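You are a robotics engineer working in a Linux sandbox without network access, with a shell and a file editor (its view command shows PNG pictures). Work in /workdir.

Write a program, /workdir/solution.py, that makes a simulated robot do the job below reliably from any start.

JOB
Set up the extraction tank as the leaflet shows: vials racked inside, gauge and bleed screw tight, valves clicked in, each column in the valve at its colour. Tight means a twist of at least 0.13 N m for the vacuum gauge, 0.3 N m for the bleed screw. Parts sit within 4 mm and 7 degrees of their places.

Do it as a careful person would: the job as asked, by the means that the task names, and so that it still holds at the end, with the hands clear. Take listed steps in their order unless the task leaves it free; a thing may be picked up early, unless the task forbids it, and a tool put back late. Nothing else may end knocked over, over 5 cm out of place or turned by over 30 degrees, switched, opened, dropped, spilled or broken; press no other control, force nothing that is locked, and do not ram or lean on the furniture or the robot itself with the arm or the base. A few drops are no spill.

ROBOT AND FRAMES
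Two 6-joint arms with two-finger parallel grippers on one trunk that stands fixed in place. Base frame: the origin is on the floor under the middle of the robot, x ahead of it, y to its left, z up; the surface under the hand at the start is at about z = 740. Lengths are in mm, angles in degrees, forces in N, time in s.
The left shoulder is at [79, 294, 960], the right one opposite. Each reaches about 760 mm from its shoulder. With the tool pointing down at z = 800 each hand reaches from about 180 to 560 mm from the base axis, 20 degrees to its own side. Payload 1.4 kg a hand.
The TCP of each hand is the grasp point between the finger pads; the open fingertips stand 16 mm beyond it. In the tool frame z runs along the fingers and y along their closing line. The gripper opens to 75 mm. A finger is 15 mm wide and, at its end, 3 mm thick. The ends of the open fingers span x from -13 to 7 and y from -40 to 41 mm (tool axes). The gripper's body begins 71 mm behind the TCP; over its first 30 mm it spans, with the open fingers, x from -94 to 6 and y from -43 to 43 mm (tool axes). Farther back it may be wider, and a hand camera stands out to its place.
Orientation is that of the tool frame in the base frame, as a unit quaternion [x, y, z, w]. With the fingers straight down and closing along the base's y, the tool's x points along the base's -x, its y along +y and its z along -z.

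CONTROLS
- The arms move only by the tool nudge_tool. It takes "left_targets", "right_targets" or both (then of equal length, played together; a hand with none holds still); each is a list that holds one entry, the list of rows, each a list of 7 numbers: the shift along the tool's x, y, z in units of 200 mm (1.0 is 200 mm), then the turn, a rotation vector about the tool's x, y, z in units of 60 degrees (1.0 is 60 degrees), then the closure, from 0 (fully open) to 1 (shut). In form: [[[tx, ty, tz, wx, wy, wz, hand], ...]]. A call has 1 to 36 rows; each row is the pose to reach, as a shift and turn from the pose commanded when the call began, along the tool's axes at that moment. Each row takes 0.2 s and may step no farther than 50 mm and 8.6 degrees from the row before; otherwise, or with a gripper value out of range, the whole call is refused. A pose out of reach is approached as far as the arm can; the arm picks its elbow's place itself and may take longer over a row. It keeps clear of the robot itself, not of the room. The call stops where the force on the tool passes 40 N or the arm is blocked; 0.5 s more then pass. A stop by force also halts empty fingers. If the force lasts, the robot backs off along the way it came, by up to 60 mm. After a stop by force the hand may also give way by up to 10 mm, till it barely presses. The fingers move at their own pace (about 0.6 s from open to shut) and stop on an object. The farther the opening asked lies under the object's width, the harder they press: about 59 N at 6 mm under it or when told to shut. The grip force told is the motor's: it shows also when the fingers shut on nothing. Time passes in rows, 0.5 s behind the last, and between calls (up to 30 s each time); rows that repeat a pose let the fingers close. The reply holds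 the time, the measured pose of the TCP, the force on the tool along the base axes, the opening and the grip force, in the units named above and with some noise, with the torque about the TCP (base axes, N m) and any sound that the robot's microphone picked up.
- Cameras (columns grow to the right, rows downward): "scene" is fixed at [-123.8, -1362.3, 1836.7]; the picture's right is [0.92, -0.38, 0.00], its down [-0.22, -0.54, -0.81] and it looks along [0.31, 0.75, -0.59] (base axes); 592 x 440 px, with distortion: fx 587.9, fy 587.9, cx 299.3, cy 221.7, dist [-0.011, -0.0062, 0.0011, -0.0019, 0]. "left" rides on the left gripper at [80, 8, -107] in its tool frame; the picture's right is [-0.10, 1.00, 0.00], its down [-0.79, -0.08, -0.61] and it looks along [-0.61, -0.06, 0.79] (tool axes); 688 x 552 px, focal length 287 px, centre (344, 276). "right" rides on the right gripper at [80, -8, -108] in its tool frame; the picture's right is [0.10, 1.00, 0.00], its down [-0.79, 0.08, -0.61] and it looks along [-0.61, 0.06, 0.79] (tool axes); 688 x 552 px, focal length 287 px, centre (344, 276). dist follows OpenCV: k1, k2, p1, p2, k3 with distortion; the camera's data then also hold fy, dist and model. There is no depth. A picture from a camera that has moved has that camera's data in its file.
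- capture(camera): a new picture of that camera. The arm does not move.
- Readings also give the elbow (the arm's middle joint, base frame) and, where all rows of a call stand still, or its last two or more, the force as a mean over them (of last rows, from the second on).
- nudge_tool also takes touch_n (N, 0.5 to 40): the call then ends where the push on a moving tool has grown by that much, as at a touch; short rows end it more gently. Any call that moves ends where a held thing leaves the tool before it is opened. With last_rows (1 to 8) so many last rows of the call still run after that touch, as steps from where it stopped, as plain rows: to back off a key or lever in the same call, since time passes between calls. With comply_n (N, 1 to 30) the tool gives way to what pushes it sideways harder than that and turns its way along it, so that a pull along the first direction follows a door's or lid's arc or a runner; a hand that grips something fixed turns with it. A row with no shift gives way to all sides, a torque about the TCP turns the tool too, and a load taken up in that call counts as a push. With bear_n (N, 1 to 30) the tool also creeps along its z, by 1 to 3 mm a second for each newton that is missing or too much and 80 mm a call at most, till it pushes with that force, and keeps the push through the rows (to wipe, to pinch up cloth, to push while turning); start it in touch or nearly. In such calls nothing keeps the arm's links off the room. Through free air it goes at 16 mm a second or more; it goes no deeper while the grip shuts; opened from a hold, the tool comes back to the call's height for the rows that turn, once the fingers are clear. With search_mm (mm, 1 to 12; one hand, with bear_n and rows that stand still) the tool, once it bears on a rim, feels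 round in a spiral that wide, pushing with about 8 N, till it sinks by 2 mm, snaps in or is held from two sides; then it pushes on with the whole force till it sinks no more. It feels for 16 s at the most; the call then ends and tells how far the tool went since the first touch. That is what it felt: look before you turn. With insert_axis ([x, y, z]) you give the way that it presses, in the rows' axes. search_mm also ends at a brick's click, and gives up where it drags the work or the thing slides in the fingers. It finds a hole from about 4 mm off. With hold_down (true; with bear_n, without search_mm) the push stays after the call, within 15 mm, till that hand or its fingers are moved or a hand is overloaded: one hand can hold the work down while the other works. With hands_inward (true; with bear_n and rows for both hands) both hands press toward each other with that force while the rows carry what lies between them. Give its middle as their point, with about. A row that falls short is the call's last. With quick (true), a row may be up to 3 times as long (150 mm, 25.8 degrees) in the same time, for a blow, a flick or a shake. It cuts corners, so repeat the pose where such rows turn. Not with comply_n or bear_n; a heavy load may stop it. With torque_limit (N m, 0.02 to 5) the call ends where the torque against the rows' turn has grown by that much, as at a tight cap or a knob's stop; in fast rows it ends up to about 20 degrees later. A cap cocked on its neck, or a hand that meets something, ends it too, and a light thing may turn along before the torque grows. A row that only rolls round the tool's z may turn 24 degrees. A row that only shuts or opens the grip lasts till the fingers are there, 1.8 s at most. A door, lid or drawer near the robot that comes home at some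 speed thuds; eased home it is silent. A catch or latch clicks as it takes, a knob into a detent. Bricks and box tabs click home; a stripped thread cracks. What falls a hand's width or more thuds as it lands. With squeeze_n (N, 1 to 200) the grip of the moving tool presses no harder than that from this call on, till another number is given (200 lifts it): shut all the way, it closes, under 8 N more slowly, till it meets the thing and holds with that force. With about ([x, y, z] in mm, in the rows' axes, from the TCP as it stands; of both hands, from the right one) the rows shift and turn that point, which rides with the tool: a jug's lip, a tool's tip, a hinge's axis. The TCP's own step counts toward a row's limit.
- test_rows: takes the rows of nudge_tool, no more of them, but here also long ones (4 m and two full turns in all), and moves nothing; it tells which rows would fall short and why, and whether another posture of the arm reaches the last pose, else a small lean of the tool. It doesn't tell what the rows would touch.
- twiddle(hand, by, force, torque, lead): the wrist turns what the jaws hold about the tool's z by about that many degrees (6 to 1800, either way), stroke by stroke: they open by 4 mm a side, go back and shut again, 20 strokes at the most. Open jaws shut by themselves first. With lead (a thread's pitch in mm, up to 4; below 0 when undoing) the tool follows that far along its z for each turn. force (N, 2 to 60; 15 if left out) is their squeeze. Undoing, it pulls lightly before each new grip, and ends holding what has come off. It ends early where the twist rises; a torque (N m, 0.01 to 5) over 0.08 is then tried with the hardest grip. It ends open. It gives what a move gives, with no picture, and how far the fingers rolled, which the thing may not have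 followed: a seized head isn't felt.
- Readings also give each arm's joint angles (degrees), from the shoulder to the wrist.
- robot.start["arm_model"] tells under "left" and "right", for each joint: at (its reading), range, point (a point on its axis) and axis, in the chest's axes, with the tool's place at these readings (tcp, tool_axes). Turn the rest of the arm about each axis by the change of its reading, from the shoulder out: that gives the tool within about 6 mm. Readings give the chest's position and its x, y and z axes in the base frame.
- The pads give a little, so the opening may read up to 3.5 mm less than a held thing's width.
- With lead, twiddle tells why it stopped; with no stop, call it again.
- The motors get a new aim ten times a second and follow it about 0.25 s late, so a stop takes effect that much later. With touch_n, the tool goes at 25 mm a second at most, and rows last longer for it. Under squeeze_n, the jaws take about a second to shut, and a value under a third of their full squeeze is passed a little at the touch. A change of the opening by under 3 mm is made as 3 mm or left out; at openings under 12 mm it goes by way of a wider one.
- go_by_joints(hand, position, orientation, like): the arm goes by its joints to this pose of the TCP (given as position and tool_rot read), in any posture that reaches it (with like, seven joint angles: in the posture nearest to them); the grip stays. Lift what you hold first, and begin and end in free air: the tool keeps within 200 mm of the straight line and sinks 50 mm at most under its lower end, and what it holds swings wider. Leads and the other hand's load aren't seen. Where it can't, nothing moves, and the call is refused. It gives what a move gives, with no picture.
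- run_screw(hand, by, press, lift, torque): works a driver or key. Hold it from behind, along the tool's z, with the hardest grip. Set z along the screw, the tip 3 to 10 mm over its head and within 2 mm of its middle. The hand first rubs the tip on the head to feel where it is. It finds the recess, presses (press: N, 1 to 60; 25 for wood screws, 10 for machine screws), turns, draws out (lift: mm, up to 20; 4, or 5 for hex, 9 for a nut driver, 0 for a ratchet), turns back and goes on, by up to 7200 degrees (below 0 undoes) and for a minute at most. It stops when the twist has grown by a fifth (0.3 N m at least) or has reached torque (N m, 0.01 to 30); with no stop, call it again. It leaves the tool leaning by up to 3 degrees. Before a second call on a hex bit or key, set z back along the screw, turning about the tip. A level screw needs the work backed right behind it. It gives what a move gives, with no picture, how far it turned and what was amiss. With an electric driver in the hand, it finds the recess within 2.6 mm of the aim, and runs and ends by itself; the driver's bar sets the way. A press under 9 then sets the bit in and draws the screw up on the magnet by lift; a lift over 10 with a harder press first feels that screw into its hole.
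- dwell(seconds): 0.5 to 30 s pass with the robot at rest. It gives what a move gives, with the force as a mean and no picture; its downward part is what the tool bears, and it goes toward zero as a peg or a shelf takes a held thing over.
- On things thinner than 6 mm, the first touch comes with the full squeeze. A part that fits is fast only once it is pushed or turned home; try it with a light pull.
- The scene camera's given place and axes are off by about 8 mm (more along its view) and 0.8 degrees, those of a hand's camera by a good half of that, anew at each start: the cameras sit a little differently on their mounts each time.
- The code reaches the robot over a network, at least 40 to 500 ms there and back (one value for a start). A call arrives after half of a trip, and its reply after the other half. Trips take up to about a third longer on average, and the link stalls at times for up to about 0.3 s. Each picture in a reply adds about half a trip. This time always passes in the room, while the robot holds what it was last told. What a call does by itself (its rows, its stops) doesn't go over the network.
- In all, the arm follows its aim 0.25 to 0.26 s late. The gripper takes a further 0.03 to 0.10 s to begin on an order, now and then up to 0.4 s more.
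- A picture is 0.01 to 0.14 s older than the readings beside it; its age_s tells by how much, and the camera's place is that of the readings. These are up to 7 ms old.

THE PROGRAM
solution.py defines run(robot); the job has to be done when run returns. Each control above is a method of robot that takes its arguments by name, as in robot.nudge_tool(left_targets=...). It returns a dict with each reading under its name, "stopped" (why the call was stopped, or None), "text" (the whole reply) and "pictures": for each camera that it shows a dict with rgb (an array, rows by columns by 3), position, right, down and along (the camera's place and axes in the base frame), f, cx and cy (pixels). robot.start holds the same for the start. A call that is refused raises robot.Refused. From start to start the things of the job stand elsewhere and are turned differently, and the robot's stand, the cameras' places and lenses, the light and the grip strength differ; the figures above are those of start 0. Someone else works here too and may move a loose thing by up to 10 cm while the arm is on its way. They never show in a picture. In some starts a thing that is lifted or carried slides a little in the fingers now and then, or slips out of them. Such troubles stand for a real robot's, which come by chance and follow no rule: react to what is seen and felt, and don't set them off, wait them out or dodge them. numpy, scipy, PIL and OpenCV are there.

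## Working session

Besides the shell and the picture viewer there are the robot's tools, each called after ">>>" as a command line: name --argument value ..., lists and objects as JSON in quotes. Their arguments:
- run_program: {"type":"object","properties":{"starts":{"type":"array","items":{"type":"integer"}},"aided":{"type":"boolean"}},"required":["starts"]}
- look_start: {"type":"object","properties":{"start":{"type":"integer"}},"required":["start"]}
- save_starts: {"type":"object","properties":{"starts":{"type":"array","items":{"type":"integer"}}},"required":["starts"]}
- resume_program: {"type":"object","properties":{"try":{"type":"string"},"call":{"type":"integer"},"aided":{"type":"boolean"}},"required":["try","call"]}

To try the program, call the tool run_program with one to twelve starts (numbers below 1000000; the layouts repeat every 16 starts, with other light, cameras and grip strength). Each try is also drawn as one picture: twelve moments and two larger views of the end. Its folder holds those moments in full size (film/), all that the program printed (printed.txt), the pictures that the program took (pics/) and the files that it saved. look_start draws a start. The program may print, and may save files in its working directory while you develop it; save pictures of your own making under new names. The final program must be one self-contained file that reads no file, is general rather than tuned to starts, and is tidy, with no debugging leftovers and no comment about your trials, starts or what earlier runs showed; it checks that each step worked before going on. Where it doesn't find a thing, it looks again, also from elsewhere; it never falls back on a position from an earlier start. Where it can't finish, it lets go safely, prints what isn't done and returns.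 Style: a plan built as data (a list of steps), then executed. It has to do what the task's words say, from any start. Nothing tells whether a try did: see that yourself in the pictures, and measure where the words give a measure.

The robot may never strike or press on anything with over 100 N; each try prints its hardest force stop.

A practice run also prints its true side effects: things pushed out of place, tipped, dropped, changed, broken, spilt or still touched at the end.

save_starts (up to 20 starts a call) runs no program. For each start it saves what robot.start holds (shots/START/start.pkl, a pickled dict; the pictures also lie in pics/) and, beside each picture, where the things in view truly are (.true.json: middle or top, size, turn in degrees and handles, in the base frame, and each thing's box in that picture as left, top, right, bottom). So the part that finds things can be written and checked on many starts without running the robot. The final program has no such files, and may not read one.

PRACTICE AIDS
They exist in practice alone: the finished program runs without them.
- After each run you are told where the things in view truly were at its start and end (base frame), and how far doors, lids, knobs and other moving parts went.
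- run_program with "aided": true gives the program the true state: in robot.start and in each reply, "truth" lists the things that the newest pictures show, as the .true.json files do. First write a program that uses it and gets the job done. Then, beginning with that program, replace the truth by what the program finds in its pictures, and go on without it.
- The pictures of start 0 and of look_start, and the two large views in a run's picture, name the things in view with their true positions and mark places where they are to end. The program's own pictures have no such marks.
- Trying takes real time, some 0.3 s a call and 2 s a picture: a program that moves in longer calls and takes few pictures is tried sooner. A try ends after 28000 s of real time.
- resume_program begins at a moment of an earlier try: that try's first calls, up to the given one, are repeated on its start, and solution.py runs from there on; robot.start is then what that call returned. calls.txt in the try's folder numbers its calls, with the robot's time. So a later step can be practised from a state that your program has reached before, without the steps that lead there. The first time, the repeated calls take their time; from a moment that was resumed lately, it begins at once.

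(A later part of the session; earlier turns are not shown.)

```bash
cd /workdir; sed -n 280,540p src/h_hands.py; cat dev/head.py
```

```text
    def click(self, hand, thing, grip, seat):
        """Takes hold of a thing that rests in its seat and presses it home; says whether it was there to be taken."""
        snaps, stance = self.body.snaps, self.grasp(hand, thing, grip)
        if stance is None:
            return False
        self.press(hand, PUSHES + (42,) * (len(thing.failed) > 0))
        self.release(hand, seat, stance.opening)
        thing.fast = self.body.snaps > snaps
        self.confirm(hand, thing)
        if not thing.fast:
            raise Trouble("the %s hasn't clicked in" % thing.name)
        return True

    def choose(self, thing, seat, keep_off, aside):
        """The hand, the grip and the seat of a thing's next transfer; small things that hem it in are moved first."""
        for _ in range(3):
            for tight in (0, -2.5):
                plan = Planner(self.belief, thing, tight).plan(seat, keep_off, aside)
                if plan:
                    return plan[1:]
            near = [other for other in self.belief.known() if not other.big and other is not thing and other.parent is None]
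            for other in sorted(near, key=lambda other: norm(other.middle() - thing.middle()))[:3]:
                plan = Planner(self.belief, other).plan(None, lambda places: np.linalg.norm(places - thing.middle()[:2], axis=1) < 130, True)
                if plan and norm(other.middle() - thing.middle()) < thing.shape.radius + 90:
                    self.transfer(plan[1], other, *plan[2:])
                    break
            else:
                break
        raise Trouble("no hand can bring the %s to its place" % thing.name)

    def move(self, thing, seat, keep_off=nowhere, aside=False):
        """Takes a thing one move nearer to a seat, or with aside to a stop; says whether that has gone as planned."""
        clicking = not aside and seat.lock == "snap" and is_seated(thing, seat)
        if clicking:
            hand, grip = self.upright_grip(thing, seat, lambda hand, stance: min(hand.chain.strength(hand.solve(stance.frame)), 42) / 4)
        else:
            hand, grip, seat = self.choose(thing, seat, keep_off, aside)
        try:
            return (self.click if clicking else self.transfer)(hand, thing, grip, seat)
        except Trouble as trouble:
            print("Trying again, since %s." % trouble)
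            thing.failed.append((hand.name, id(grip)))
            self.recover()
            return False

    def bring(self, thing, seat):
        """Sees to it that a thing is in a seat."""
        thing.goal = seat
        for _ in range(10):
            self.eyes.review(thing)
            if thing.parent is seat.host and not thing.fast and not is_in(thing, seat):
                self.eyes.relocate(thing)
            if thing.fast or is_seated(thing, seat) and seat.lock != "snap":
                return
            self.move(thing, seat)
        raise Trouble("the %s couldn't be brought to its place" % thing.name)

    def put_aside(self, thing, keep_off, seat):
        """Gets a thing out of a zone, to where it is handy for a seat; says whether that has worked."""
        try:
            for _ in range(3):
                self.eyes.review(thing)
                if not keep_off(thing.middle()[None, :2])[0] or self.move(thing, seat, keep_off, True):
                    return True
        except Trouble as trouble:
            print("Leaving the %s where it is, since %s." % (thing.name, trouble))
            self.recover()
        return False

    # ------------------------------------------------------------ after a mishap

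    def recover(self):
        """Leaves both hands empty, with what they held put down safely."""
        for hand in self.belief.hands.values():
            if hand.held is not None:
                self.arms.relax(hand)
                try:
                    if hand.holds():
                        self.set_down(hand)
                except Trouble as trouble:
                    print("Letting go, since %s." % trouble)
            if hand.held is not None:
                self.abandon(hand)

    def set_down(self, hand):
        """Puts what a hand holds in the handiest free place; a thing that is fast stays where it is."""
        thing, stop = hand.held, hand.source
        if thing.fast:
            return self.release(hand, thing.goal, hand.opening + 14)
        self.arms.rise(hand, 30)
        self.eyes.look(hand)
        if not thing.big:
            planner, grip = Planner(self.belief, thing), Grip(inverse(thing.local), hand.opening, 0)
            side, best = list(self.belief.hands.values()).index(hand), np.inf
            for extra, seat in planner.stops(nowhere, (90, 75, 105, 60, 120, 40, 20)):
                stances = planner.at(seat)[side]
                if extra + stances.bound(grip) < best and extra + stances.best(grip).cost < best:
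                    best, stop = extra + stances.best(grip).cost, seat
        self.release(hand, stop, self.insert(hand, stop))
        self.confirm(hand, thing)

    def abandon(self, hand):
        """Lowers what a hand still holds onto whatever is under it and lets go; the thing has to be found anew."""
        thing, room = hand.held, Room(self.belief, hand, alone=True)
        if hand.holds():
            self.arms.rise(hand, -next((mm for mm in range(0, 300, 3) if room.distance(
                apply(shifted(thing.pose(), -mm * UP), thing.shape.cloud)) < 0), 0))
        hand.held = None
        self.belief.lose(thing)
        self.let_go(hand, min(hand.gripped + 16, FULL_OPENING), 40)

    # ------------------------------------------------------------ screwing

    def sweep(self, hand, thing, T, opening):
        """The widest range of turns about an upright thing that a hand has from a frame, as its two ends in degrees."""
        room, ends = Room(self.belief, hand, [thing], alone=True), [0, 0]
        for k, step in enumerate((-5, 5)):
            while abs(ends[k]) < 220 and ends[1] - ends[0] < 300:
                S = turned(T, thing.middle(), ends[k] + step)
                q = hand.solve(S)
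                if q is None or hand.leeway(q) < 5 or min(room.clearance(S, opening), room.arm_room(q, opening)) < 1:
                    break
                ends[k] += step
        return ends

    def swing(self, hand, T, centre, start, end, newtons=0.0, pace=7.0, **options):
        """Turns a hand from one angle to another about the upright through a point; says whether it got there."""
        path = [hand.solve(turned(T, centre, angle)) for angle in np.linspace(start, end, int(abs(end - start) / pace) + 2)[1:]]
        if any(q is None for q in path):
            raise Trouble("the %s hand can't turn that far" % hand.name)
        return self.arms.follow(hand, path, [downward(newtons)] * len(path), slop=0 if newtons else 5, **options)

    def catches(self, hand, seat):
        """Whether the thread of a held thing has taken: a little turn then meets some drag."""
        thing, T, drags = hand.held, hand.pose(), []
        beside, above, _ = offset_from(thing, seat)
        if beside > 5 or above > seat.slack + 2:
            return False
        centre = thing.middle()
        angles = np.linspace(0, max(self.sweep(hand, thing, T, hand.opening)[0], -48), 5)
        for start, end in zip(angles, angles[1:]):
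            self.swing(hand, T, centre, start, end, 5, 4)
            drags.append(hand.drive.torque[2])
        self.arms.check_hold(hand)
        return angles[-1] > -20 or np.mean(drags[1:]) > THREADS[thing.kind].drag

    def screw_down(self, thing, seat, torque):
        """Turns a thing stroke by stroke, till two strokes in a row have run up against a torque."""
        def merit(hand, stance):
            low, high = self.sweep(hand, thing, *stance[1:])
            return min(high - low, 220) / 50 - 10 * (high - low < 40) - abs(tilt_of(stance.frame) - 15) / 10

        hand, grip = self.upright_grip(thing, seat, merit)
        stance = self.straddle(hand, thing, grip)
        if stance is None:
            raise Trouble("the %s doesn't stay in its place" % thing.name)
        centre, height = thing.middle(), np.clip(offset_from(thing, seat)[1], 0, seat.slack)
        low, high = self.sweep(hand, thing, shifted(stance.frame, -height * UP), stance.opening)
        angle = turns = stops = 0
        try:
            while stops < 2 and turns < seat.slack / LEAD + 2:
                T = shifted(stance.frame, -min(LEAD * turns + 1, height + 1) * UP)
                start = min(high, angle + 70) if stops else high
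                self.swing(hand, T, centre, angle, start)
                if not self.shut(hand, thing, grip, THREADS[thing.kind].squeeze):
                    raise Trouble("the fingers have missed the %s" % thing.name)
                self.bear(hand, 0, 8)
                free = self.swing(hand, T, centre, start, low, 8, 3 if stops else 7, torque_limit=torque)
                stops = 0 if free and hand.drive.torque[2] < torque else stops + 1
                halfway = (low + start) / 2
                angle = halfway + np.degrees(angle_about(UP, turned(T, centre, halfway)[:3, 1], hand.pose()[:3, 1]))
                turns += max(start - angle, 20) / 360
                self.arms.relax(hand)
                self.arms.open(hand, stance.opening)
        finally:
            self.let_go(hand, stance.opening, 45)
            thing.local = shifted(thing.local, -min(LEAD * turns, height) * UP)
            self.belief.loosen(thing, spread([0.3, 0.3, 3], 0.3), thing.middle())
        return hand

    def tighten(self, thing, seat):
        """Screws a thing tight, and looks whether it has come all the way down."""
        for share in (1, 1.2, 1.4):
            self.eyes.relocate(thing, self.screw_down(thing, seat, share * THREADS[thing.kind].torque))
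            if thing.parent is not seat.host:
                break
            if offset_from(thing, seat)[1] < 2.2:
                return
        raise Trouble("the %s doesn't get tight" % thing.name)

    # ------------------------------------------------------------ the bench and the tank

    def feels_bench(self, hand, x, y):
        """Whether the shut fingers meet the bench at a place."""
        self.arms.park(self.belief.other(hand))
        room = Room(self.belief, hand)
        for yaw in (0, -45, 45, -90, 90):
            T = tool([x, y, BENCH], yaw * hand.side, 5) @ frame([0, 0, -16])
            under, *over = [hand.solve(shifted(T, z * UP)) for z in (-15, 20, 70)]
            if all(q is not None and room.passage(q, 0) > 6 for q in over) and under is not None and hand.trunk_room(under, 20) > 22:
                self.arms.travel(hand, over[1], 0)
                self.arms.follow(hand, self.arms.straight(hand, shifted(T, 10 * UP)))
                done = self.arms.follow(hand, self.arms.straight(hand, shifted(T, -14 * UP), 4), slop=0)
                met = (done or bool(self.body.stop)) and abs(hand.pose()[2, 3] - T[2, 3]) < 6
                self.arms.rise(hand, 70)
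                return met
        return False

    def wall_grip(self, hand, T, pitch):
        """The tool's frame that pinches the end wall on a hand's side, for a frame of the tank."""
        left = T[:3, 0] * np.sign(T[1, 0])
        return tool(T[:3, 3] + hand.side * 126.5 * left + 83 * UP, heading(left) - 90, pitch) @ frame([8, 0, -7])

    def draw(self, tank, goal):
        """Slides the tank over the bench with both hands."""
        hands, pitches = list(self.belief.hands.values()), {}
        for hand in hands:
            for pitch in range(15, 70, 5):
                postures = [hand.solve(shifted(self.wall_grip(hand, T, pitch), z * UP)) for T in (tank.pose(), goal) for z in (0, 45)]
                if all(q is not None and hand.leeway(q) > 5 for q in postures):
                    pitches.setdefault(hand, pitch)
            if hand not in pitches:
                raise Trouble("the tank is out of reach")
        for hand in hands:
            self.arms.park(hand)
        for hand in hands:
            self.hover(hand, self.wall_grip(hand, tank.pose(), pitches[hand]), 45, 26)
            if not self.confirm(hand, tank):
                return
        for hand in hands:
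            for z in (26, 0):
                self.arms.follow(hand, self.arms.straight(hand, shifted(self.wall_grip(hand, tank.pose(), pitches[hand]), z * UP), 8))
        for hand in hands:
            self.arms.open(hand, 0, squeeze_n=FULL_SQUEEZE)
        pull = 7.0
        for _ in range(4 * all(2 < hand.opening < 11 for hand in hands)):
            start, before = tank.pose(), [hand.pose() for hand in hands]
            if norm((goal - start)[:2, 3]) < 5:
                break
            shares = np.linspace(0, 1, int(gap(start, goal)[0] / 5) + 3)[1:]
            paths = {hand.name: [hand.solve(blend(start, goal, s) @ inverse(start) @ T) for s in shares] for hand, T in zip(hands, before)}
            if any(q is None for path in paths.values() for q in path):
                break
            wrench = np.r_[pull * unit((goal - start)[:3, 3]), 0, 0, 0]
            self.body.follow(paths, {name: [wrench] * len(shares) for name in paths}, slop=0)
            self.arms.sync()
            (a, b), (c, d) = [apply(T, PADS) for T in before], [apply(hand.pose(), PADS) for hand in hands]
            moved = np.r_[(c + d - a - b) / 2 * [1, 1, 0], angle_about(UP, b - a, d - c) * UP]
            tank.local = twisted(tank.local, moved, (a + b) / 2)
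            self.belief.loosen(tank, resting_doubt(tank, 2.5), tank.middle())
            pull += 1.5
        self.body.follow({hand.name: [hand.q] * 2 for hand in hands}, slop=0)
        for hand in hands:
            self.arms.open(hand, 26)
        for hand in hands:
            self.arms.rise(hand, 45)
        for hand in hands:
            self.confirm(hand, tank)

# ======== development only
import pickle, time, sys, traceback, re
np.set_printoptions(precision=1,suppress=True,linewidth=190)
LOG=open('log.txt','w'); REC=[None]; LOOKS=[]; TRUTH=[]; STATES=[]
def say(*a): print('%4d %5.0f'%(len(REC[0].calls),REC[0].clock) if REC[0] else '',*a,file=LOG,flush=True)
class Recorder:
    """keeps every call and reply, so that a run can be replayed offline"""
    def __init__(s,robot): s.r=robot; s.start=robot.start; s.Refused=robot.Refused; s.calls=[]; s.npic=0; s.clock=0; REC[0]=s
    def __getattr__(s,name):
        def call(**k):
            if s.clock>min(LIMIT,T0[0]+STEP_LIMIT): raise Overtime()
            try: r=getattr(s.r,name)(**k)
            except s.r.Refused as e: s.calls.append((name,k,str(e))); say('REFUSED',name,e); raise
            small=r
            if r.get('pictures'): small={**r,'pictures':{n:{**p,'rgb':s.npic} for n,p in r['pictures'].items()}}
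            s.calls.append((name,k,small)); s.npic+=name=='capture'; s.clock=r.get('clock',s.clock)
            if r.get('truth'): TRUTH[:]=r['truth']
            if name not in('capture','test_rows'):
                t=' | '.join(l for l in r['text'].split('\n') if l.strip() and not l.startswith(('stops so','hardest')) and ('reach' in l or not re.match(r'(clock|left|right|chest)[ _:]',l)))
                if t or r['stopped']: say('     <%s>'%name,r['stopped'] or '',t[:400])
            return r
        return call
    def save(s):
        pickle.dump((dict(s.start),s.calls),open('calls.pkl','wb')); pickle.dump(LOOKS,open('looks.pkl','wb')); pickle.dump(STATES,open('states.pkl','wb'))
def dump(belief):
    return dict(things=[(t.kind,None if t.local is None else t.pose(),t.sunk_to,t.lost) for t in belief.things if t.shape],area=belief.area,
                hands={n:(h.errors,h.camera.local) for n,h in belief.hands.items()})
def state(job):
    B=job.belief; idx=lambda t:None if t is None else t.name if isinstance(t,Hand) else B.things.index(t)
    return dict(call=len(REC[0].calls),things=[(t.kind,t.local,idx(t.parent),t.lost,t.sunk_to,t.fast,t.goal and tuple(t.goal._replace(host=idx(t.goal.host)))) for t in B.things],area=B.area,cov=B.cov.astype(np.float32),
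                hands={n:dict(errors=h.errors,grey=h.grey,held=idx(h.held),gripped=h.gripped,drive={k:np.copy(v) for k,v in vars(h.drive).items() if k not in('chain','name')}) for n,h in B.hands.items()})
def restore(job,S):
    B=job.belief; get=lambda i:None if i is None else B.hands[i] if isinstance(i,str) else B.things[i]
    for t,(k,local,parent,lost,sunk,fast,goal) in zip(B.things,S['things']): t.local,t.parent,t.lost,t.sunk_to,t.fast,t.goal=local,get(parent),lost,sunk,fast,goal and Seat(get(goal[0]),*goal[1:])
    B.area,B.cov=S['area'],S['cov'].astype(float)
    for n,h in B.hands.items():
        d=S['hands'][n]; h.errors,h.grey,h.held,h.gripped=d['errors'],d['grey'],get(d['held']),d['gripped']
        for k,v in d['drive'].items(): setattr(h.drive,k,v if v.ndim else v.item())
        h.q,h.opening=h.drive.q,h.drive.opening
def true(name):
    return [(t['centre'],t['yaw'],t['tilt']) for t in TRUTH if name in t['name']]
def which(robot):
    S={0:-123.8,1:343.5,2:180.3,3:-171.7,4:141.2,5:171.1,6:-85.6,7:166.2,8:221.7,9:230.7,10:51.,11:19.2,12:-40.2,13:57.6,14:71.9,15:260.1}
    return min(S,key=lambda k:abs(S[k]-robot.start['pictures']['scene']['position'][0]))
def trace(cls,name,after=None,before=None):
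    if not hasattr(cls,name): return
    f=getattr(cls,name)
    def g(self,*a,**k):
        b=before(self,*a,**k) if before else None
        r=f(self,*a,**k)
        if after:
            t=after(self,r,b,*a,**k)
            if t: say(*t)
        return r
    setattr(cls,name,g)
def rel(t,seat):
    return t.pose()[:3,3]-seat_frame(seat)[:3,3], 'lean %.1f'%offset_from(t,seat)[2]
def posed(T): return '(%d %d %d y%.0f p%.0f)'%(*T[:3,3],heading(T[:3,1])-90,np.degrees(np.arctan2(T[:3,2]@cross(T[:3,1],UP),-T[2,2])))
def alpha(g): return np.degrees(np.arctan2(g.frame[0,2],-g.frame[2,2]))
def _look(s,r,b,hand,*a,**k):
    LOOKS.append(dict(call=len(REC[0].calls),eye=hand.camera.pose(),things=[(t.kind,t.pose(),r.get(t)) for t in s.belief.known()]))
    held=[h.held for h in s.belief.hands.values() if h.held]
    o=['  look',hand.name[0],' '.join('%s%.2f'%(t.kind[:3],v) for t,v in r.items() if v<.6 or t in held)]
    if held and b is not None: o+=['shift',held[0].local[:3,3]-b[:3,3],'%.1fdeg'%gap(held[0].local,b)[1]]
    return o
trace(Eyes,'look',_look,lambda s,hand,*a,**k:next((h.held.local for h in s.belief.hands.values() if h.held),None))
trace(Eyes,'side_look',lambda s,r,b,h,p:['  side look',b,'->',off(h),'lean %.1f'%offset_from(h.held,SEAT[0])[2]],lambda s,h,p:off(h))
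trace(Eyes,'relocate',lambda s,r,b,t,*a,**k:['  RELOCATED' if t.lost or b is None or norm(b-t.middle())>4 else '  stays',t.kind,b,'->',t.middle(),'axis',t.pose()[:3,2],'LOST'*bool(t.lost),t.parent and t.parent.kind],lambda s,t,*a,**k:(say('  relocate',t.kind),None if t.local is None else t.middle())[1])
trace(Eyes,'check_lengthwise',lambda s,r,b,v,t:norm(t.middle()-b)>1 and ['  SLID',t.kind,b,'->',t.middle()],lambda s,v,t:t.middle())
trace(Eyes,'bears_out',lambda s,r,b,t,v:['  found' if r else '  PHANTOM',t.kind,t.middle()])
trace(Eyes,'comb',None,lambda s,t,*a:say('  COMB',t.kind))
trace(Eyes,'shows',lambda s,r,b,t,sights:not r and ['  not shown',t.kind,[round(sh[t],2) for _,sh in sights if t in sh]])
trace(Planner,'plan',lambda s,r,b,seat,*a,**k:[' plan',s.thing.kind,s.thing.middle(),'axis',s.thing.pose()[:3,2]]+([r[1].name,'a%.0f w%.0f'%(alpha(r[2]),r[2].width),apply(r[2].frame,PADS),'cost %.1f'%r[0],'' if r[3] is seat else 'STOP %s %s'%(seat_frame(r[3])[:3,3],r[3].host and r[3].host.kind)] if r else ['NO PLAN'])+['TIGHT'*(s.tight<0),'%.1fs'%(time.process_time()-b)],lambda *a,**k:time.process_time())
trace(Hands,'upright_grip',lambda s,r,b,t,*a:[' upright',t.kind,r[0].name,'a%.0f'%alpha(r[1]),apply(r[1].frame,PADS)])
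trace(Hands,'straddle',lambda s,r,b,h,t,g,*a,**k:['  straddle',posed(r.frame),'err',(h.pose()-r.frame)[:3,3],'open %.0f'%r.opening] if r else ['  MOVED',t.kind])
trace(Hands,'grasp',lambda s,r,b,h,t,g,*a,**k:r and ['  grasp %.1f/%.1f %.0fN'%(h.opening,g.width,h.drive.grip_force)])
trace(Hands,'carry',lambda s,r,b,h,seat,*a,**k:['  carry',posed(h.pose()),'open %.1f'%h.opening,*rel(h.held,seat)])
SEAT=[None]
trace(Hands,'carry',None,lambda s,h,seat:SEAT.__setitem__(0,seat))
trace(Hands,'click',None,lambda s,h,t,g,seat:SEAT.__setitem__(0,seat))
def off(h):
    T=seat_frame(SEAT[0]); return h.held.pose()[:3,3]-T[:3,3]
trace(Hands,'lower',lambda s,r,b,h,g,*a,**k:['   lower',b,'->',off(h),'F',h.drive.force],lambda s,h,g,*a,**k:off(h))
trace(Hands,'bear',lambda s,r,b,h,f0,f1:f1 and h.held and ['    push %.0f'%f1,off(h),'F',h.drive.force,'lean %.1f'%offset_from(h.held,SEAT[0])[2]])
trace(Hands,'swing',lambda s,r,b,h,T,c,a0,a1,n=0,*a,**k:n and ['   swing %.0f..%.0f'%(a0,a1),r,'at %.0f'%np.degrees(angle_about(UP,T[:3,1],h.pose()[:3,1])),'ft %.2f'%h.drive.torque[2],'err',(h.pose()-turned(T,c,a1))[:3,3],'o %.1f %.0fN'%(h.opening,h.drive.grip_force)])
trace(Hands,'feels_bench',lambda s,r,b,h,x,y:['  bench at %.0f'%x,r])
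trace(Hands,'has_entered',lambda s,r,b,h,seat,*a,**k:['  entered' if r else '  NOT ENTERED',*rel(h.held,seat),'fast'*bool(h.held.fast)])
trace(Hands,'transfer',lambda s,r,b,h,t,g,seat:[' put' if r else ' NOT PUT',t.kind,*rel(t,seat)])
trace(Hands,'tighten',lambda s,r,b,t,seat:[' tightened',t.kind,*rel(t,seat)])
trace(Hands,'abandon',None,lambda s,h:say('  ABANDON',h.held.kind))
trace(Hands,'draw',lambda s,r,b,t,g,*a,**k:[' drawn',b,'->',t.pose()[:3,3],'goal',g[:3,3],'yaw %.1f'%heading(t.pose()[:3,0])],lambda s,t,*a,**k:t.pose()[:3,3])
trace(Eyes,'check_ends',lambda s,r,b,v,t:b@t.pose()[:3,2]<0 and ['  FLIPPED',t.kind,t.middle()],lambda s,v,t:t.pose()[:3,2])
trace(Eyes,'has_come_along',lambda s,r,b,*a:r and ['  CAME ALONG'])
trace(Hands,'sink',lambda s,r,b,h,*a:['   sink',b,'->',off(h),'F',h.drive.force],lambda s,h,*a:off(h))
LIMIT=3000; STEP_LIMIT=620; T0=[0]
class Overtime(Exception): pass
def execute(robot,plan,S=None):
    robot=Recorder(robot); job=Job(robot); failed=0
    if S: restore(job,S)
    try:
        for step in plan:
            say('STEP',step[0]); T0[0]=robot.clock; STATES.append((step[0],state(job)))
            if not perform(robot,job,*step):
                STATES.append(('failed',state(job))); print('FAILED',step[0]); failed+=1
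                break
            if step[1] is Job.survey: pickle.dump(dump(job.belief),open('survey.pkl','wb')); say('lost',[t.kind for t in job.belief.things if t.lost])
            robot.save()
        perform(robot,job,'clear',Job.stand_clear)
        for t in job.belief.known():
            if t.parent is not None: say('final',t.kind,t.local[:3,3],t.local[:3,2]*57)
    except Exception: say(traceback.format_exc()); print(traceback.format_exc()[-300:])
    finally: robot.save(); _print('clock %.0f pics %d cpu %.0f'%(robot.clock,robot.npic,time.process_time()))
def run(robot): execute(robot,PLAN)
_print=print
def print(*a,**k):
    if 'file' not in k: say('PRINT',*a)
    _print(*a,**k)
```

```bash
cd /workdir; cat dev/lg.sh; grep -n "STEP\|PRINT\|NOT \|REFUSED\|RELOC\|MOVED\|leant\|COMB\|FLIPPED" runs/014_start37/log.txt | cut -c1-190 | head -80
```

```text
#!/bin/bash
# lg.sh run first last : the log between two calls, without noise
awk -v a=$2 -v b=$3 '$1>=a && $1<=b' /workdir/runs/$1/log.txt | grep -v '<nudge_tool>  stops so far: [0-9]*$' | sed -E 's/ (str|tra)[0-9.]+//g; s/stopped in row ([0-9]+) \([a-z]+ hand\): the arm was blocked; the commanded pose is now the measured one/BLOCKED r\1/g; s/\| stops so far.*//; s/stops so far.*//; s/  +/ /g; s/\[ /[/g; s/^ *([0-9]+) [0-9]+/\1/' | grep -v "hardest press" | cut -c1-${4:-150}
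1:   0     0 STEP finding the parts
3:  26    55 STEP drawing the tank within reach
29:  83   208 STEP the rack in the tank
46: 115   284 STEP drawing the tank nearer
64: 158   380 STEP vial 1 in the rack
75: 175   420   NOT ENTERED [-0.9 -0.1 31.1] lean 0.4 
79: 184   432  NOT PUT vial [ 0.  -0.  25.4] lean 0.0
89: 213   498 PRINT Trying again, since the fingers have missed the vial.
95: 228   541   RELOCATED vial [ 428.2 -121.4  817.2] -> [ 428.6 -117.3  812.1] axis [-0. -0.  1.]  rack
96: 228   541   MOVED vial
97: 228   541  NOT PUT vial [ 1.7  4.1 19.3] lean 2.2
107: 257   620 PRINT Trying again, since the fingers have missed the vial.
115: 278   677 PRINT Trying again, since the fingers have missed the vial.
125: 305   742 PRINT Trying again, since the fingers have missed the vial.
133: 325   792 PRINT Trying again, since the fingers have missed the vial.
141: 345   839   RELOCATED vial [ 428.3 -117.8  810.8] -> [ 426.8 -119.8  794.5] axis [ 0.1 -0.1  1. ]  rack
142: 345   839 PRINT Trying again, since the fingers have missed the vial.
143: 345   839 STEP vial 2 in the rack
154: 364   874   NOT ENTERED [-2.2 -0.1 12.7] lean 0.5 
158: 372   892 PRINT Trying again, since the vial has slipped out.
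162: 388   931   RELOCATED vial [ 381.7 -203.5  884.3] -> [ 425.3 -155.5  793.2] axis [0.1 0.  1. ]  rack
163: 388   931 STEP vial 3 in the rack
177: 410   969 STEP vial 4 in the rack
191: 433  1008 STEP vial 5 in the rack
205: 454  1045 STEP checking the vials
206: 460  1060 STEP the lid on the tank
222: 485  1112 STEP the vacuum gauge screwed tight
253: 577  1343 STEP the bleed screw screwed tight
260: 591  1380   RELOCATED screw [ 613.1 -503.2  752.1] -> [ 671.  -531.5  752.8] axis [-0.  0.  1.]  None
261: 591  1380   MOVED screw
262: 591  1380  NOT PUT screw [ 239.2 -231.5 -116.5] lean 0.2
275: 611  1425   NOT ENTERED [15.3  0.9  6.1] lean 6.2 
307: 735  1764 STEP valve 1 clicked in
341: 790  1901 STEP valve 2 clicked in
376: 846  2033 STEP valve 3 clicked in
382: 857  2071 PRINT Trying again, since there is no room for the hand at the valve.
390: 877  2127   RELOCATED valve [601.7 -60.5 750.8] -> [606.1 -66.2 746.4] axis [-0.9 -0.5 -0. ]  None
391: 877  2127   MOVED valve
392: 877  2127  NOT PUT valve [63.9 72.9 -0.3] lean 60.1
414: 911  2212   NOT ENTERED [ 7.8  3.1 10.7] lean 3.1 
432: 938  2257 STEP valve 4 clicked in
466: 990  2377 STEP valve 5 clicked in
477:1012  2429   NOT ENTERED [ 1.1  0.9 15.2] lean 2.6 
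482:1024  2446   NOT ENTERED [ 0.  -0.2  5.5] lean 1.4 
487:1034  2463   NOT ENTERED [ 1.8 -0.3 13.9] lean 4.0 
492:1046  2480   NOT ENTERED [-0.7 -0.   4.4] lean 2.0 
496:1057  2498   NOT ENTERED [ 2.6 -0.5 13.5] lean 2.9 
502:1069  2516   NOT ENTERED [-0.2 -0.4  4.8] lean 2.1 
507:1081  2534   NOT ENTERED [-1.6 -1.1  5.5] lean 0.6 
509:1084  2536 PRINT Trying again, since the valve doesn't go into the strip.
516:1105  2590 PRINT Trying again, since the fingers don't get round the valve.
542:1144  2671 STEP column 1 in its valve
557:1165  2716 STEP column 2 in its valve
572:1190  2789 STEP column 3 in its valve
587:1214  2845 STEP column 4 in its valve
602:1238  2902 STEP column 5 in its valve
617:1262  2959 STEP checking the lid and the columns
```

```bash
cd /workdir; dev/lg.sh 014_start37 158 392 170
```

```text
158 look r
158 drawn [506.9 -183.5 741.4] -> [429.9 -189.1 741.6] goal [424. -188.5 740. ] yaw 90.5
158 STEP vial 1 in the rack
158 plan vial [347.5 -359.9 778.2] axis [0. 0.1 1. ] right a15 w15 [0.8 0. 63.9] cost 1.4 0.6s
161 look r
163 straddle (345 -357 815 y-15 p15) err [-0.7 0.4 0. ] open 29
164 grasp 15.6/14.8 31N
166 look r via0.99 shift [-0.5 0.3 -0.5] 0.6deg
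168 look r via0.94 shift [-0.1 -0.2 -0.4] 0.3deg
168 carry (428 -123 912 y60 p14) open 15.6 [1.1 0.7 84.8] lean 0.4
172 lower [0.8 0.2 51.7] -> [-0.6 -0.1 33.7] F [0.3 -0.9 2. ]
173 sink [-0.6 -0.1 33.7] -> [-0.2 -0. 31.5] F [-2.5 -0.7 6.3]
174 push 5 [-0.6 -0.3 31.2] F [-0.7 -0.7 5.3] lean 0.4
175 NOT ENTERED [-0.9 -0.1 31.1] lean 0.4 
177 CAME ALONG
180 lower [-1. -0.5 54.7] -> [-1.3 0. 25.4] F [1. 0.4 0.5]
184 look r via0.49
184 NOT PUT vial [0. -0. 25.4] lean 0.0
184 relocate vial
190 stays vial [428.2 -121.3 818.5] -> [428.2 -122.1 817.4] axis [-0.1 -0.1 1. ] rack
190 plan vial [428.2 -122.1 817.4] axis [-0.1 -0.1 1. ] right a15 w15 [0.8 0. 63.9] cost 1.4 0.8s
192 look r via0.39
192 relocate vial
198 stays vial [428.2 -122.2 817.3] -> [428.2 -121.9 817.3] axis [-0.1 -0.1 1. ] rack
203 straddle (424 -124 854 y30 p15) err [0.2 0.4 -0.7] open 29
207 relocate vial
213 stays vial [428.2 -121.9 817.3] -> [428.1 -121.5 817.4] axis [-0.1 -0.1 1. ] rack
213 PRINT Trying again, since the fingers have missed the vial.
213 relocate vial
219 stays vial [428.1 -121.5 817.4] -> [428. -121.5 817.4] axis [-0.1 -0.1 1. ] rack
219 plan vial [428. -121.5 817.4] axis [-0.1 -0.1 1. ] left a30 w15 [-0.5 0. 63.9] cost 1.6 0.9s
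222 look l via0.36
222 relocate vial
228 RELOCATED vial [428.2 -121.4 817.2] -> [428.6 -117.3 812.1] axis [-0. -0. 1.] rack
228 MOVED vial
228 NOT PUT vial [1.7 4.1 19.3] lean 2.2
228 relocate vial
235 stays vial [428.6 -117.3 812.1] -> [428.6 -117.4 812.3] axis [-0. -0. 1.] rack
235 plan vial [428.6 -117.4 812.3] axis [-0. -0. 1.] left a30 w15 [-0.5 0. 63.9] cost 1.6 0.9s
238 look l via0.42
238 relocate vial
244 stays vial [428.6 -117.4 812.2] -> [428.3 -117.6 811.9] axis [-0. 0. 1.] rack
247 straddle (424 -114 848 y-45 p30) err [0.6 0.5 -0.7] open 29
251 relocate vial
257 stays vial [428.3 -117.6 811.9] -> [428.3 -117.9 811.7] axis [-0. 0. 1.] rack
257 PRINT Trying again, since the fingers have missed the vial.
257 relocate vial
264 stays vial [428.3 -117.9 811.7] -> [428.3 -118.5 810.8] axis [-0. -0. 1.] rack
264 plan vial [428.3 -118.5 810.8] axis [-0. -0. 1.] right a0 w15 [2. 0. 63.5] cost 1.8 0.9s
266 look r via0.48
268 straddle (427 -117 848 y90 p0) err [-0.1 -0.8 -0.5] open 29
272 relocate vial
278 stays vial [428.4 -118.4 810.8] -> [428.3 -118.4 810.7] axis [-0. -0. 1.] rack
278 PRINT Trying again, since the fingers have missed the vial.
278 relocate vial
284 stays vial [428.3 -118.4 810.7] -> [428.3 -118.3 810.6] axis [-0. -0. 1.] rack
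284 plan vial [428.3 -118.3 810.6] axis [-0. -0. 1.] right a30 w15 [-0.5 0. 63.9] cost 1.8 1.0s
286 look r via0.37 val0.09
286 relocate vial
292 stays vial [428.3 -118.3 810.6] -> [428.4 -118.1 810.7] axis [-0. -0. 1.] rack
295 straddle (423 -121 847 y30 p30) err [-0.3 0.7 0.3] open 29
299 relocate vial
305 stays vial [428.4 -118.1 810.7] -> [428.4 -117.9 810.8] axis [-0. -0. 1.] rack
305 PRINT Trying again, since the fingers have missed the vial.
305 relocate vial
311 stays vial [428.4 -117.9 810.8] -> [428.4 -117.8 810.7] axis [-0. -0. 1.] rack
311 plan vial [428.4 -117.8 810.7] axis [-0. -0. 1.] right a0 w15 [0. 0. 59.] cost 2.5 1.0s
313 look r via0.51
315 straddle (427 -119 843 y90 p0) err [-0.4 -1. 0.2] open 29
319 relocate vial
325 stays vial [428.4 -117.6 810.7] -> [428.2 -117.7 810.8] axis [-0. -0. 1.] rack
325 PRINT Trying again, since the fingers have missed the vial.
325 relocate vial
331 stays vial [428.2 -117.7 810.8] -> [428.2 -117.8 810.8] axis [-0. -0. 1.] rack
331 plan vial [428.2 -117.8 810.8] axis [-0. -0. 1.] right a15 w15 [0. 0. 59.] cost 2.7 1.0s
333 look r via0.46
335 straddle (425 -120 843 y45 p15) err [-0.1 -0.3 -0.8] open 29
339 relocate vial
345 not shown vial [0.39, 0.69, 0.41]
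345 RELOCATED vial [428.3 -117.8 810.8] -> [426.8 -119.8 794.5] axis [0.1 -0.1 1. ] rack
345 PRINT Trying again, since the fingers have missed the vial.
345 STEP vial 2 in the rack
345 plan vial [394.5 -365.1 778. ] axis [0. -0. 1.] right a15 w15 [0.8 0. 63.9] cost 1.1 0.6s
347 look r
349 straddle (392 -364 815 y-15 p15) err [0.7 0.4 0.4] open 29
350 grasp 15.6/14.8 30N
352 look r via0.96 shift [-0.7 -0.2 -0.4] 0.6deg
354 look r via0.95 shift [0. -0.1 -0.6] 0.3deg
354 carry (428 -156 915 y15 p14) open 15.4 [-2.5 1.2 85.6] lean 0.8
359 lower [-0.2 0.3 50.6] -> [-0.8 -0.2 31.5] F [2.3 -0.2 1.6]
362 sink [-0.8 -0.2 31.5] -> [-0.5 0.2 16.4] F [-1.2 0.4 4.6]
363 push 5 [-2.4 -0.5 12.5] F [-0.6 0.5 5.1] lean 0.5
364 NOT ENTERED [-2.2 -0.1 12.7] lean 0.5 
367 look r rac0.25 via0.58 via0.24 val0.29 shift [0.1 -0.1 -0.5] 0.3deg
367 relocate rack
372 <nudge_tool> stopped in row 22 (right hand): the held thing left the tool; the commanded pose is now the measured one stopped in row 22 (right hand): the held thing l
372 PRINT Trying again, since the vial has slipped out.
373 ABANDON vial
376 relocate vial
388 found vial [425.3 -155.5 793.2]
388 RELOCATED vial [381.7 -203.5 884.3] -> [425.3 -155.5 793.2] axis [0.1 0. 1. ] rack
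388 STEP vial 3 in the rack
388 plan vial [442.1 -374.6 777.7] axis [0. -0. 1.] right a15 w15 [0.8 0. 63.9] cost 1.0 0.6s
390 look r
392 straddle (440 -373 815 y-15 p15) err [-0.1 -0.2 0.2] open 29
```

```bash
cd /workdir; cat dev/show.py | head -50; cat dev/crop.py; cat dev/calls.py; python dev/calls.py 014_start37 168 184; python dev/calls.py 014_start37 354 376
```

```text
"""show.py run call[,call..] [scale] [crop radius] [kind]: pictures of a run with the belief drawn in"""
from rep import *
def picture(run,call,s=1.,r=None,kind=None,wire=True,cache={}):
    if run not in cache: cache[run]=load_calls(run)[1],pickle.load(open(f'runs/{run}/looks.pkl','rb'))
    calls,L=cache[run]; k=max(i for i in range(min(call,len(calls))) if calls[i][0]=='capture'); p=list(full(calls[k][2])['pictures'].values())[0]
    im=np.ascontiguousarray(cv2.resize(p['rgb'][...,::-1],None,fx=s,fy=s,interpolation=cv2.INTER_CUBIC)); c=np.array([344,276]); at=np.array([344,150])
    for l in [l for l in L if l['call']==k+1]:
        eye=l['eye']; best=1e9
        for kd,T,sh in l['things']:
            P=(apply(T,SHAPES[kd].edges(apply(inverse(T),eye[:3,3]),3 if s<3 else 1.5)[0])-eye[:3,3])@eye[:3,:3]; P=P[P[:,2]>30]
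            px=c-.5+p['f']*P[:,:2]/P[:,2:]
            if kd==kind and len(P) and P[:,2].mean()<best: best=P[:,2].mean(); at=px.mean(0)
            for q in px[(np.abs(px-c)<400).all(1)] if wire else (): cv2.circle(im,tuple(np.round(((q+.5)*s-.5)*16).astype(int)),int(7*s**.5),(0,255,0) if sh is None or sh>.55 else (0,0,255),-1,cv2.LINE_AA,4)
    if r: x,y=int(np.clip(at[0],r,688-r)*s),int(np.clip(at[1],r,552-r)*s); r=int(r*s); im=im[y-r:y+r,x-r:x+r]
    im=np.ascontiguousarray(im[::-1,::-1]); cv2.putText(im,'%s %d'%(run[-7:],k+1),(4,14),0,.45,(0,255,255),1); return im
if __name__=='__main__':
    a=sys.argv[1:]; s=float(a[2]) if len(a)>2 else .7; r=int(a[3]) if len(a)>3 else None
    ims=[picture(a[0],int(c.rstrip('n')),s,r,a[4] if len(a)>4 else None,c[-1]!='n') for c in a[1].split(',')]
    sheet(ims,max(1,min(len(ims),1500//ims[0].shape[1])),'v/a.png')
"""crop.py run calls x,y,r scale : crops (in upright picture coordinates)"""
from show import *
a=sys.argv[1:]; x,y,r=map(int,a[2].split(',')); s=float(a[3])
ims=[]
for c in a[1].split(','):
    im=picture(a[0],int(c.rstrip('n')),s,None,None,c[-1]!='n')[int((y-r)*s):int((y+r)*s),int((x-r)*s):int((x+r)*s)].copy(); cv2.putText(im,c,(4,14),0,.5,(0,255,255),1); ims.append(im)
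sheet(ims,max(1,min(len(ims),1500//ims[0].shape[1])),'v/a.png')
"""calls.py run a b: told poses, lags and forces of some calls"""
from rep import *
np.set_printoptions(precision=1,suppress=True,linewidth=190)
run,a,b=sys.argv[1],int(sys.argv[2]),int(sys.argv[3])
start,calls=pickle.load(open(f'runs/{run}/calls.pkl','rb'))
for i in range(a,b):
    n,k,r=calls[i][:3]
    if n=='capture' or isinstance(r,str): print(i+1,n); continue
    for h in('left','right'):
        if h+'_targets' in k:
            rows=np.array(k[h+'_targets'][0]); print(i+1,h[0],len(rows),'d',rows[-1,:3]*200,'p',np.array(r[h+'_position']),'q',np.array(r[h+'_joint angles'])[JOINTS],'F',np.array(r[h+'_contact_force']),'o',r[h+'_opening'],r['stopped'] or '')
169 r 6 d [10.5  0.4 37.7] p [ 424.2 -125.6  879.7] q [ 25.4  29.9  88.8  50.7  81.5 -33. ] F [ 0.8 -0.2  1. ] o 15.6 
170 r 4 d [ 3.5 -5.3  0.2] p [ 426.7 -128.3  879.4] q [ 24.9  30.2  88.3  50.9  81.5 -32.6] F [-0.3  0.   0. ] o 15.6 
171 r 3 d [ 2.3 -0.3  9.6] p [ 425.9 -128.8  871.3] q [ 24.9  30.6  89.6  49.2  81.4 -32.6] F [-0.2  1.5  3.8] o 15.6 
172 r 3 d [-0.4  4.2 10.5] p [ 424.7 -126.4  861.4] q [ 25.2  31.4  90.6  47.6  81.3 -32.4] F [ 0.3 -0.9  2. ] o 15.6 
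173 r 2 d [ 4.  -2.2  8.3] p [ 424.8 -126.9  859.2] q [ 25.3  31.5  91.1  47.1  81.6 -32.5] F [-2.5 -0.7  6.3] o 15.4 
174 r 3 d [8.1 4.4 2.2] p [ 424.4 -127.1  858.9] q [ 25.3  31.5  91.1  47.1  81.6 -32.5] F [-0.7 -0.7  5.3] o 15.4 
175 r 3 d [ -9.2  -4.  -11.1] p [ 424.6 -126.7  859.3] q [ 25.3  31.4  91.1  47.   81.6 -32.5] F [ 0.2 -0.7  2.8] o 15.4 
176 r 4 d [-12.5  -0.9 -44.6] p [ 424.9 -127.4  883.3] q [ 25.2  30.4  87.   52.8  81.7 -32.7] F [ 0.3 -1.1 -3.8] o 15.4 
177 capture
178 r 3 d [ 9.6  1.6 28.5] p [ 425.  -127.2  871.6] q [ 25.3  31.1  88.7  50.3  81.8 -32.7] F [-0.2  0.6 -0.6] o 15.4 
179 r 3 d [ 0.7  2.6 10.7] p [ 424.5 -125.9  861.1] q [ 25.3  31.8  90.2  48.1  81.4 -32.7] F [1.2 0.1 0.5] o 15.4 
180 r 3 d [ 3.9 -2.7  9.8] p [ 424.6 -126.3  853.1] q [ 25.4  32.4  91.   46.7  81.6 -32.7] F [1.  0.4 0.5] o 15.4 
181 r 2 d [-0.7  0.5 -2.1] p [ 424.6 -126.4  853.2] q [ 25.3  32.4  91.   46.7  81.6 -32.7] F [-0.4  1.   0.8] o 15.4 
182 r 3 d [0. 0. 0.] p [ 424.3 -126.5  852.5] q [ 25.3  32.4  91.3  46.5  81.6 -32.7] F [0.3 0.4 0.9] o 29.4 
183 r 4 d [-10.1  -4.8 -51.5] p [ 424.  -129.8  891.1] q [ 25.   29.4  86.7  53.9  81.6 -32.9] F [-0.2  0.7 -1.5] o 29.4 
184 capture
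355 r 6 d [ 6.8 -5.1 39. ] p [ 430.  -159.5  880.5] q [20.6 27.4 92.4 47.1 91.3  6.5] F [-0.3 -0.1  0.3] o 15.4 
356 r 4 d [ 0.9 -1.3  0.9] p [ 430.6 -161.1  880.1] q [20.2 27.5 92.3 47.1 90.8  6.6] F [0.5 0.2 0.4] o 15.4 
357 r 4 d [1.2 1.9 0.4] p [ 429.1 -159.6  879.3] q [20.5 27.6 92.4 47.2 91.   6.8] F [ 0.1 -0.4  0.1] o 15.4 
358 r 3 d [2.2 0.1 9.2] p [ 428.6 -159.9  869.6] q [20.5 28.2 93.8 45.4 91.   6.8] F [ 0.  -0.7  0.9] o 15.4 
359 r 3 d [2.1 0.1 9.2] p [ 428.6 -159.8  860.2] q [20.5 28.9 95.  43.5 91.   6.8] F [ 2.3 -0.2  1.6] o 15.4 
360 r 2 d [ 2.5  0.2 10.9] p [ 428.4 -159.4  852.2] q [20.6 29.6 95.9 42.  91.2  6.8] F [ 0.  -0.2  1.3] o 15.4 
361 r 2 d [ 1.6 -2.2  7.8] p [ 428.9 -160.8  848.3] q [20.3 29.9 96.3 41.2 91.   6.7] F [-1.4  0.   5. ] o 15.4 
362 r 2 d [ 0.9 -0.   3.8] p [ 429. -161.  845.] q [20.3 30.2 96.7 40.6 91.   6.7] F [-1.2  0.4  4.6] o 15.4 
363 r 3 d [10.2 -1.3  2.3] p [ 427.7 -161.4  841.2] q [20.3 30.4 97.3 39.9 91.   6.7] F [-0.6  0.5  5.1] o 15.4 
364 r 3 d [-8.9  1.1 -7. ] p [ 427.9 -161.2  841.4] q [20.3 30.4 97.3 39.9 90.9  6.7] F [-1.9  1.1  1.2] o 15.4 
365 r 6 d [-16.7   0.8 -62.3] p [ 426.4 -160.9  884.7] q [20.4 27.3 91.5 49.3 90.9  6.8] F [ 0.3 -0.8 -4.3] o 15.4 
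366 capture
367 capture
368 r 6 d [ 36.3 -26.5 -49.3] p [ 407.4 -172.9  937.3] q [17.8 18.8 91.7 55.8 85.8  2.8] F [ 5.  5. -1.] o 15.4 
369 capture
370 r 13 d [ 23.4 -60.    2.6] p [ 405.5 -226.6  939.7] q [ 10.4  16.1  94.2  62.3  74.  -58.9] F [-0.3  8.5  6.5] o 15.2 
371 capture
372 r 24 d [-58.2  19.6  24.6] p [ 382.4 -200.7  919.5] q [ 20.3  21.9  91.7  67.5 108.6  54.7] F [-0.9 -1.3 -1. ] o 0.0 stopped in row 22 (right hand): the held thing left the tool; the commanded pose is now the measured one
373 r 2 d [-0.7 -0.3 -0.1] p [ 383.1 -201.2  919.2] q [ 20.2  21.9  91.8  67.3 108.6  54.7] F [-0.3  0.2 -0.3] o 0.0 
374 r 2 d [0.  0.2 0.4] p [ 383.2 -201.4  919.2] q [ 20.2  21.9  91.8  67.3 108.6  54.7] F [-0.9 -0.8 -0.3] o 0.0 
375 r 3 d [0. 0. 0.] p [ 383.3 -201.5  919.2] q [ 20.2  21.9  91.8  67.3 108.6  54.7] F [-0.3  0.1  0.7] o 32.0 
376 r 5 d [-13.8 -11.4 -45.1] p [ 382.6 -203.1  959.4] q [ 20.   20.8  84.1  76.1 108.6  54.6] F [-0.5  0.1 -1.2] o 32.0 
```

```bash
cd /workdir; export OPENBLAS_NUM_THREADS=1; python dev/show.py 014_start37 168n,177n,184n,366n,369n,371n 0.7
```

```text
(no output)
```

View /workdir/v/a.png

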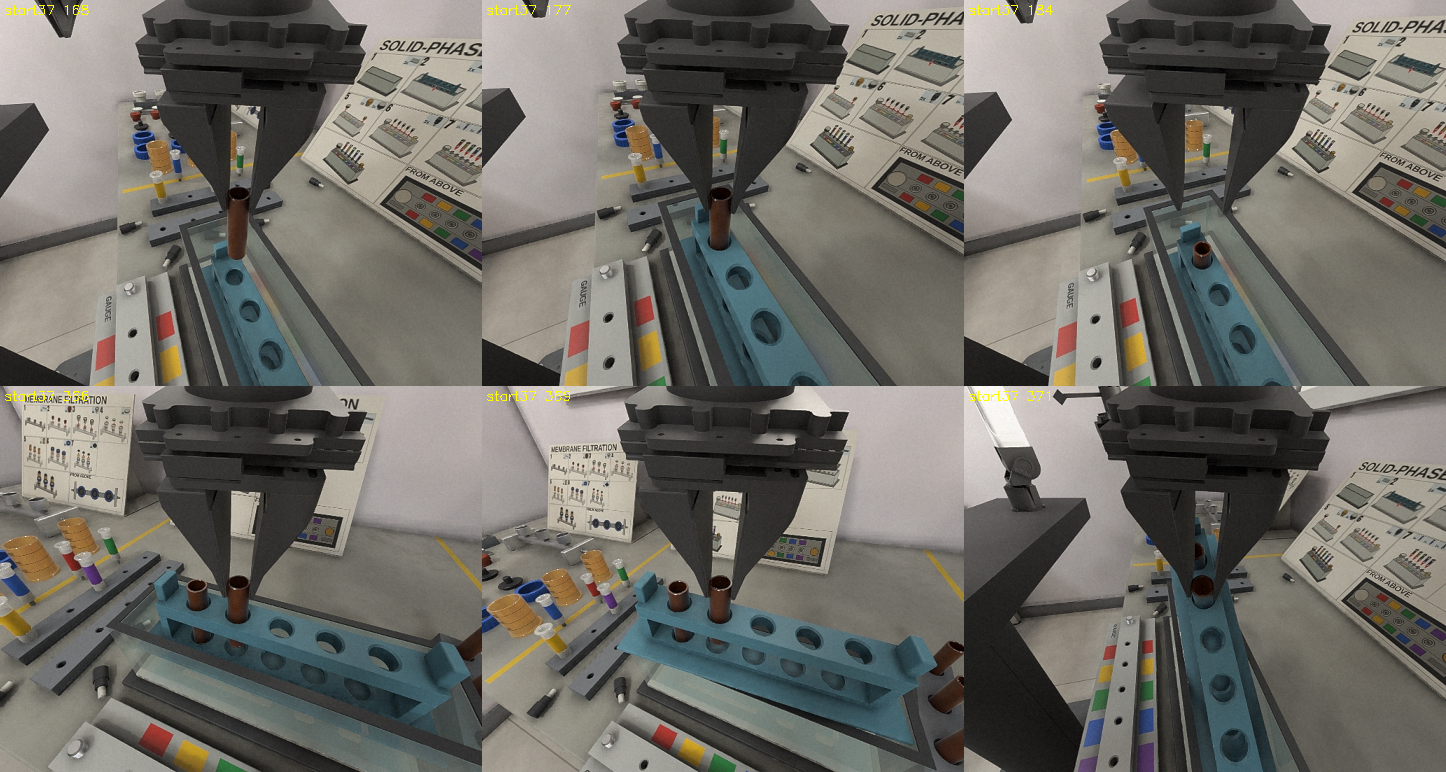

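```bash
cd /workdir; cat dev/vials.py | head -30; for r in runs/013_* runs/014_*; do awk -v r=$r '/STEP/{s=$0} s~/vial [0-9]/ && (/NOT ENTERED|CAME ALONG|slipped|NOT PUT/){print r, $0}' $r/log.txt | cut -c1-140; done
```

```text
import sys,re,glob
for f in sorted(sum((glob.glob(f'runs/{r}*/log.txt') for r in sys.argv[1:]),[])):
    on=False; out=[]
    for l in open(f):
        if 'STEP' in l:
            if out: print(f[5:-8],' '.join(out))
            on='vial' in l and 'checking' not in l; out=[]
        elif on:
            m=re.search(r'grasp ([\d.]+)/[\d.]+ (\d+)N',l)
            if m: out.append('g%s/%s'%m.groups())
            m=re.search(r'plan vial.*(left|right) (a-?\d+) w\d+ \[(.*?)\]',l)
            if m: out.append(m[2]+'@'+m[3].split()[-1])
            m=re.search(r'lower \[(.*?)\] -> \[(.*?)\] F \[(.*?)\]',l)
            if m: out.append('%s>%s(%s)'%(m[1].split()[-1],m[2].split()[-1],m[3].split()[-1]))
            if 'NOT ENT' in l: out.append('NO')
runs/013_start19  261   603   NOT ENTERED [ 2.2  2.8 47.4] lean 0.7 
runs/013_start20  199   399   NOT ENTERED [-0.1 -0.2 32. ] lean 0.1 
runs/013_start20  207   412   NOT ENTERED [-0.4  0.1 32. ] lean 0.2 
runs/013_start20  214   425 PRINT Trying again, since the vial has slipped out.
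runs/014_start23  270   575   NOT ENTERED [-7.4 -4.7 45.8] lean 1.2 
runs/014_start23  282   592   NOT ENTERED [-2.3 -2.  33.4] lean 0.3 
runs/014_start23  350   720   NOT ENTERED [ 0.4 -1.4 26.3] lean 0.6 
runs/014_start23  358   731   NOT ENTERED [ 0.8  0.4 27.8] lean 0.2 
runs/014_start23  369   756   NOT ENTERED [-1.2 -1.8 26.6] lean 0.6 
runs/014_start23  378   769   NOT ENTERED [-0.6 -2.8 29.9] lean 0.8 
runs/014_start23  388   783   NOT ENTERED [-0.7 -0.2 29.4] lean 0.2 
runs/014_start23  399   809   NOT ENTERED [-1.4  0.  30.2] lean 0.4 
runs/014_start23  410   825   NOT ENTERED [-0.4 -1.4 29.7] lean 0.2 
runs/014_start27  287   624   NOT ENTERED [ 1.3  0.7 43.8] lean 0.3 
runs/014_start27  295   635   NOT ENTERED [ 0.2  0.9 43.3] lean 0.3 
runs/014_start27  307   666   NOT ENTERED [ 0.   0.3 48.2] lean 0.5 
runs/014_start27  316   680   NOT ENTERED [ 1.9  1.7 42.5] lean 0.1 
runs/014_start27  328   698   NOT ENTERED [-0.9  0.3 43. ] lean 0.6 
runs/014_start28  178   350   NOT ENTERED [-1.3 -0.7 31.6] lean 0.3 
runs/014_start29  143   284   NOT ENTERED [ 0.   0.2 32.3] lean 0.2 
runs/014_start29  154   298   NOT ENTERED [ 0.6 -0.2 34. ] lean 0.3 
runs/014_start32  147   301   NOT ENTERED [-1.5 -0.9 28.6] lean 0.6 
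runs/014_start33  297   635   NOT ENTERED [ 0.1 -0.4 31.2] lean 0.1 
runs/014_start33  308   651   NOT ENTERED [-0.1  1.6 29.2] lean 0.8 
runs/014_start33  352   727   NOT ENTERED [ 8.3  0.3 34.9] lean 2.0 
runs/014_start33  361   739   NOT ENTERED [ 7.8 -0.4 40.8] lean 1.7 
runs/014_start33  376   772   NOT ENTERED [13.6 -0.  46.9] lean 3.5 
runs/014_start33  406   828  NOT PUT vial [  79.1 -117.8  -15.3] lean 1.2
runs/014_start36  189   408   NOT ENTERED [-1.1 -0.3 33.4] lean 0.5 
runs/014_start36  196   417   NOT ENTERED [ 1.  -0.5 49.5] lean 0.1 
runs/014_start36  229   474   NOT ENTERED [-1.6 -0.3 31.9] lean 0.7 
runs/014_start36  241   490   NOT ENTERED [-3.1 -0.  34.4] lean 0.7 
runs/014_start37  175   420   NOT ENTERED [-0.9 -0.1 31.1] lean 0.4 
runs/014_start37  177   422   CAME ALONG
runs/014_start37  184   432  NOT PUT vial [ 0.  -0.  25.4] lean 0.0
runs/014_start37  228   541  NOT PUT vial [ 1.7  4.1 19.3] lean 2.2
runs/014_start37  364   874   NOT ENTERED [-2.2 -0.1 12.7] lean 0.5 
runs/014_start37  372   892 PRINT Trying again, since the vial has slipped out.
runs/014_start42  255   480   NOT ENTERED [-2.1 -1.5 11.9] lean 0.3 
runs/014_start42  262   487   NOT ENTERED [-0.   0.4 49.8] lean 0.2 
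runs/014_start42  295   537   NOT ENTERED [ 1.9  0.5 31.4] lean 0.5 
runs/014_start42  306   549   NOT ENTERED [ 2.1  1.  37.3] lean 0.7 
runs/014_start47  243   494   NOT ENTERED [-2.8 -3.3 33.7] lean 1.5 
```

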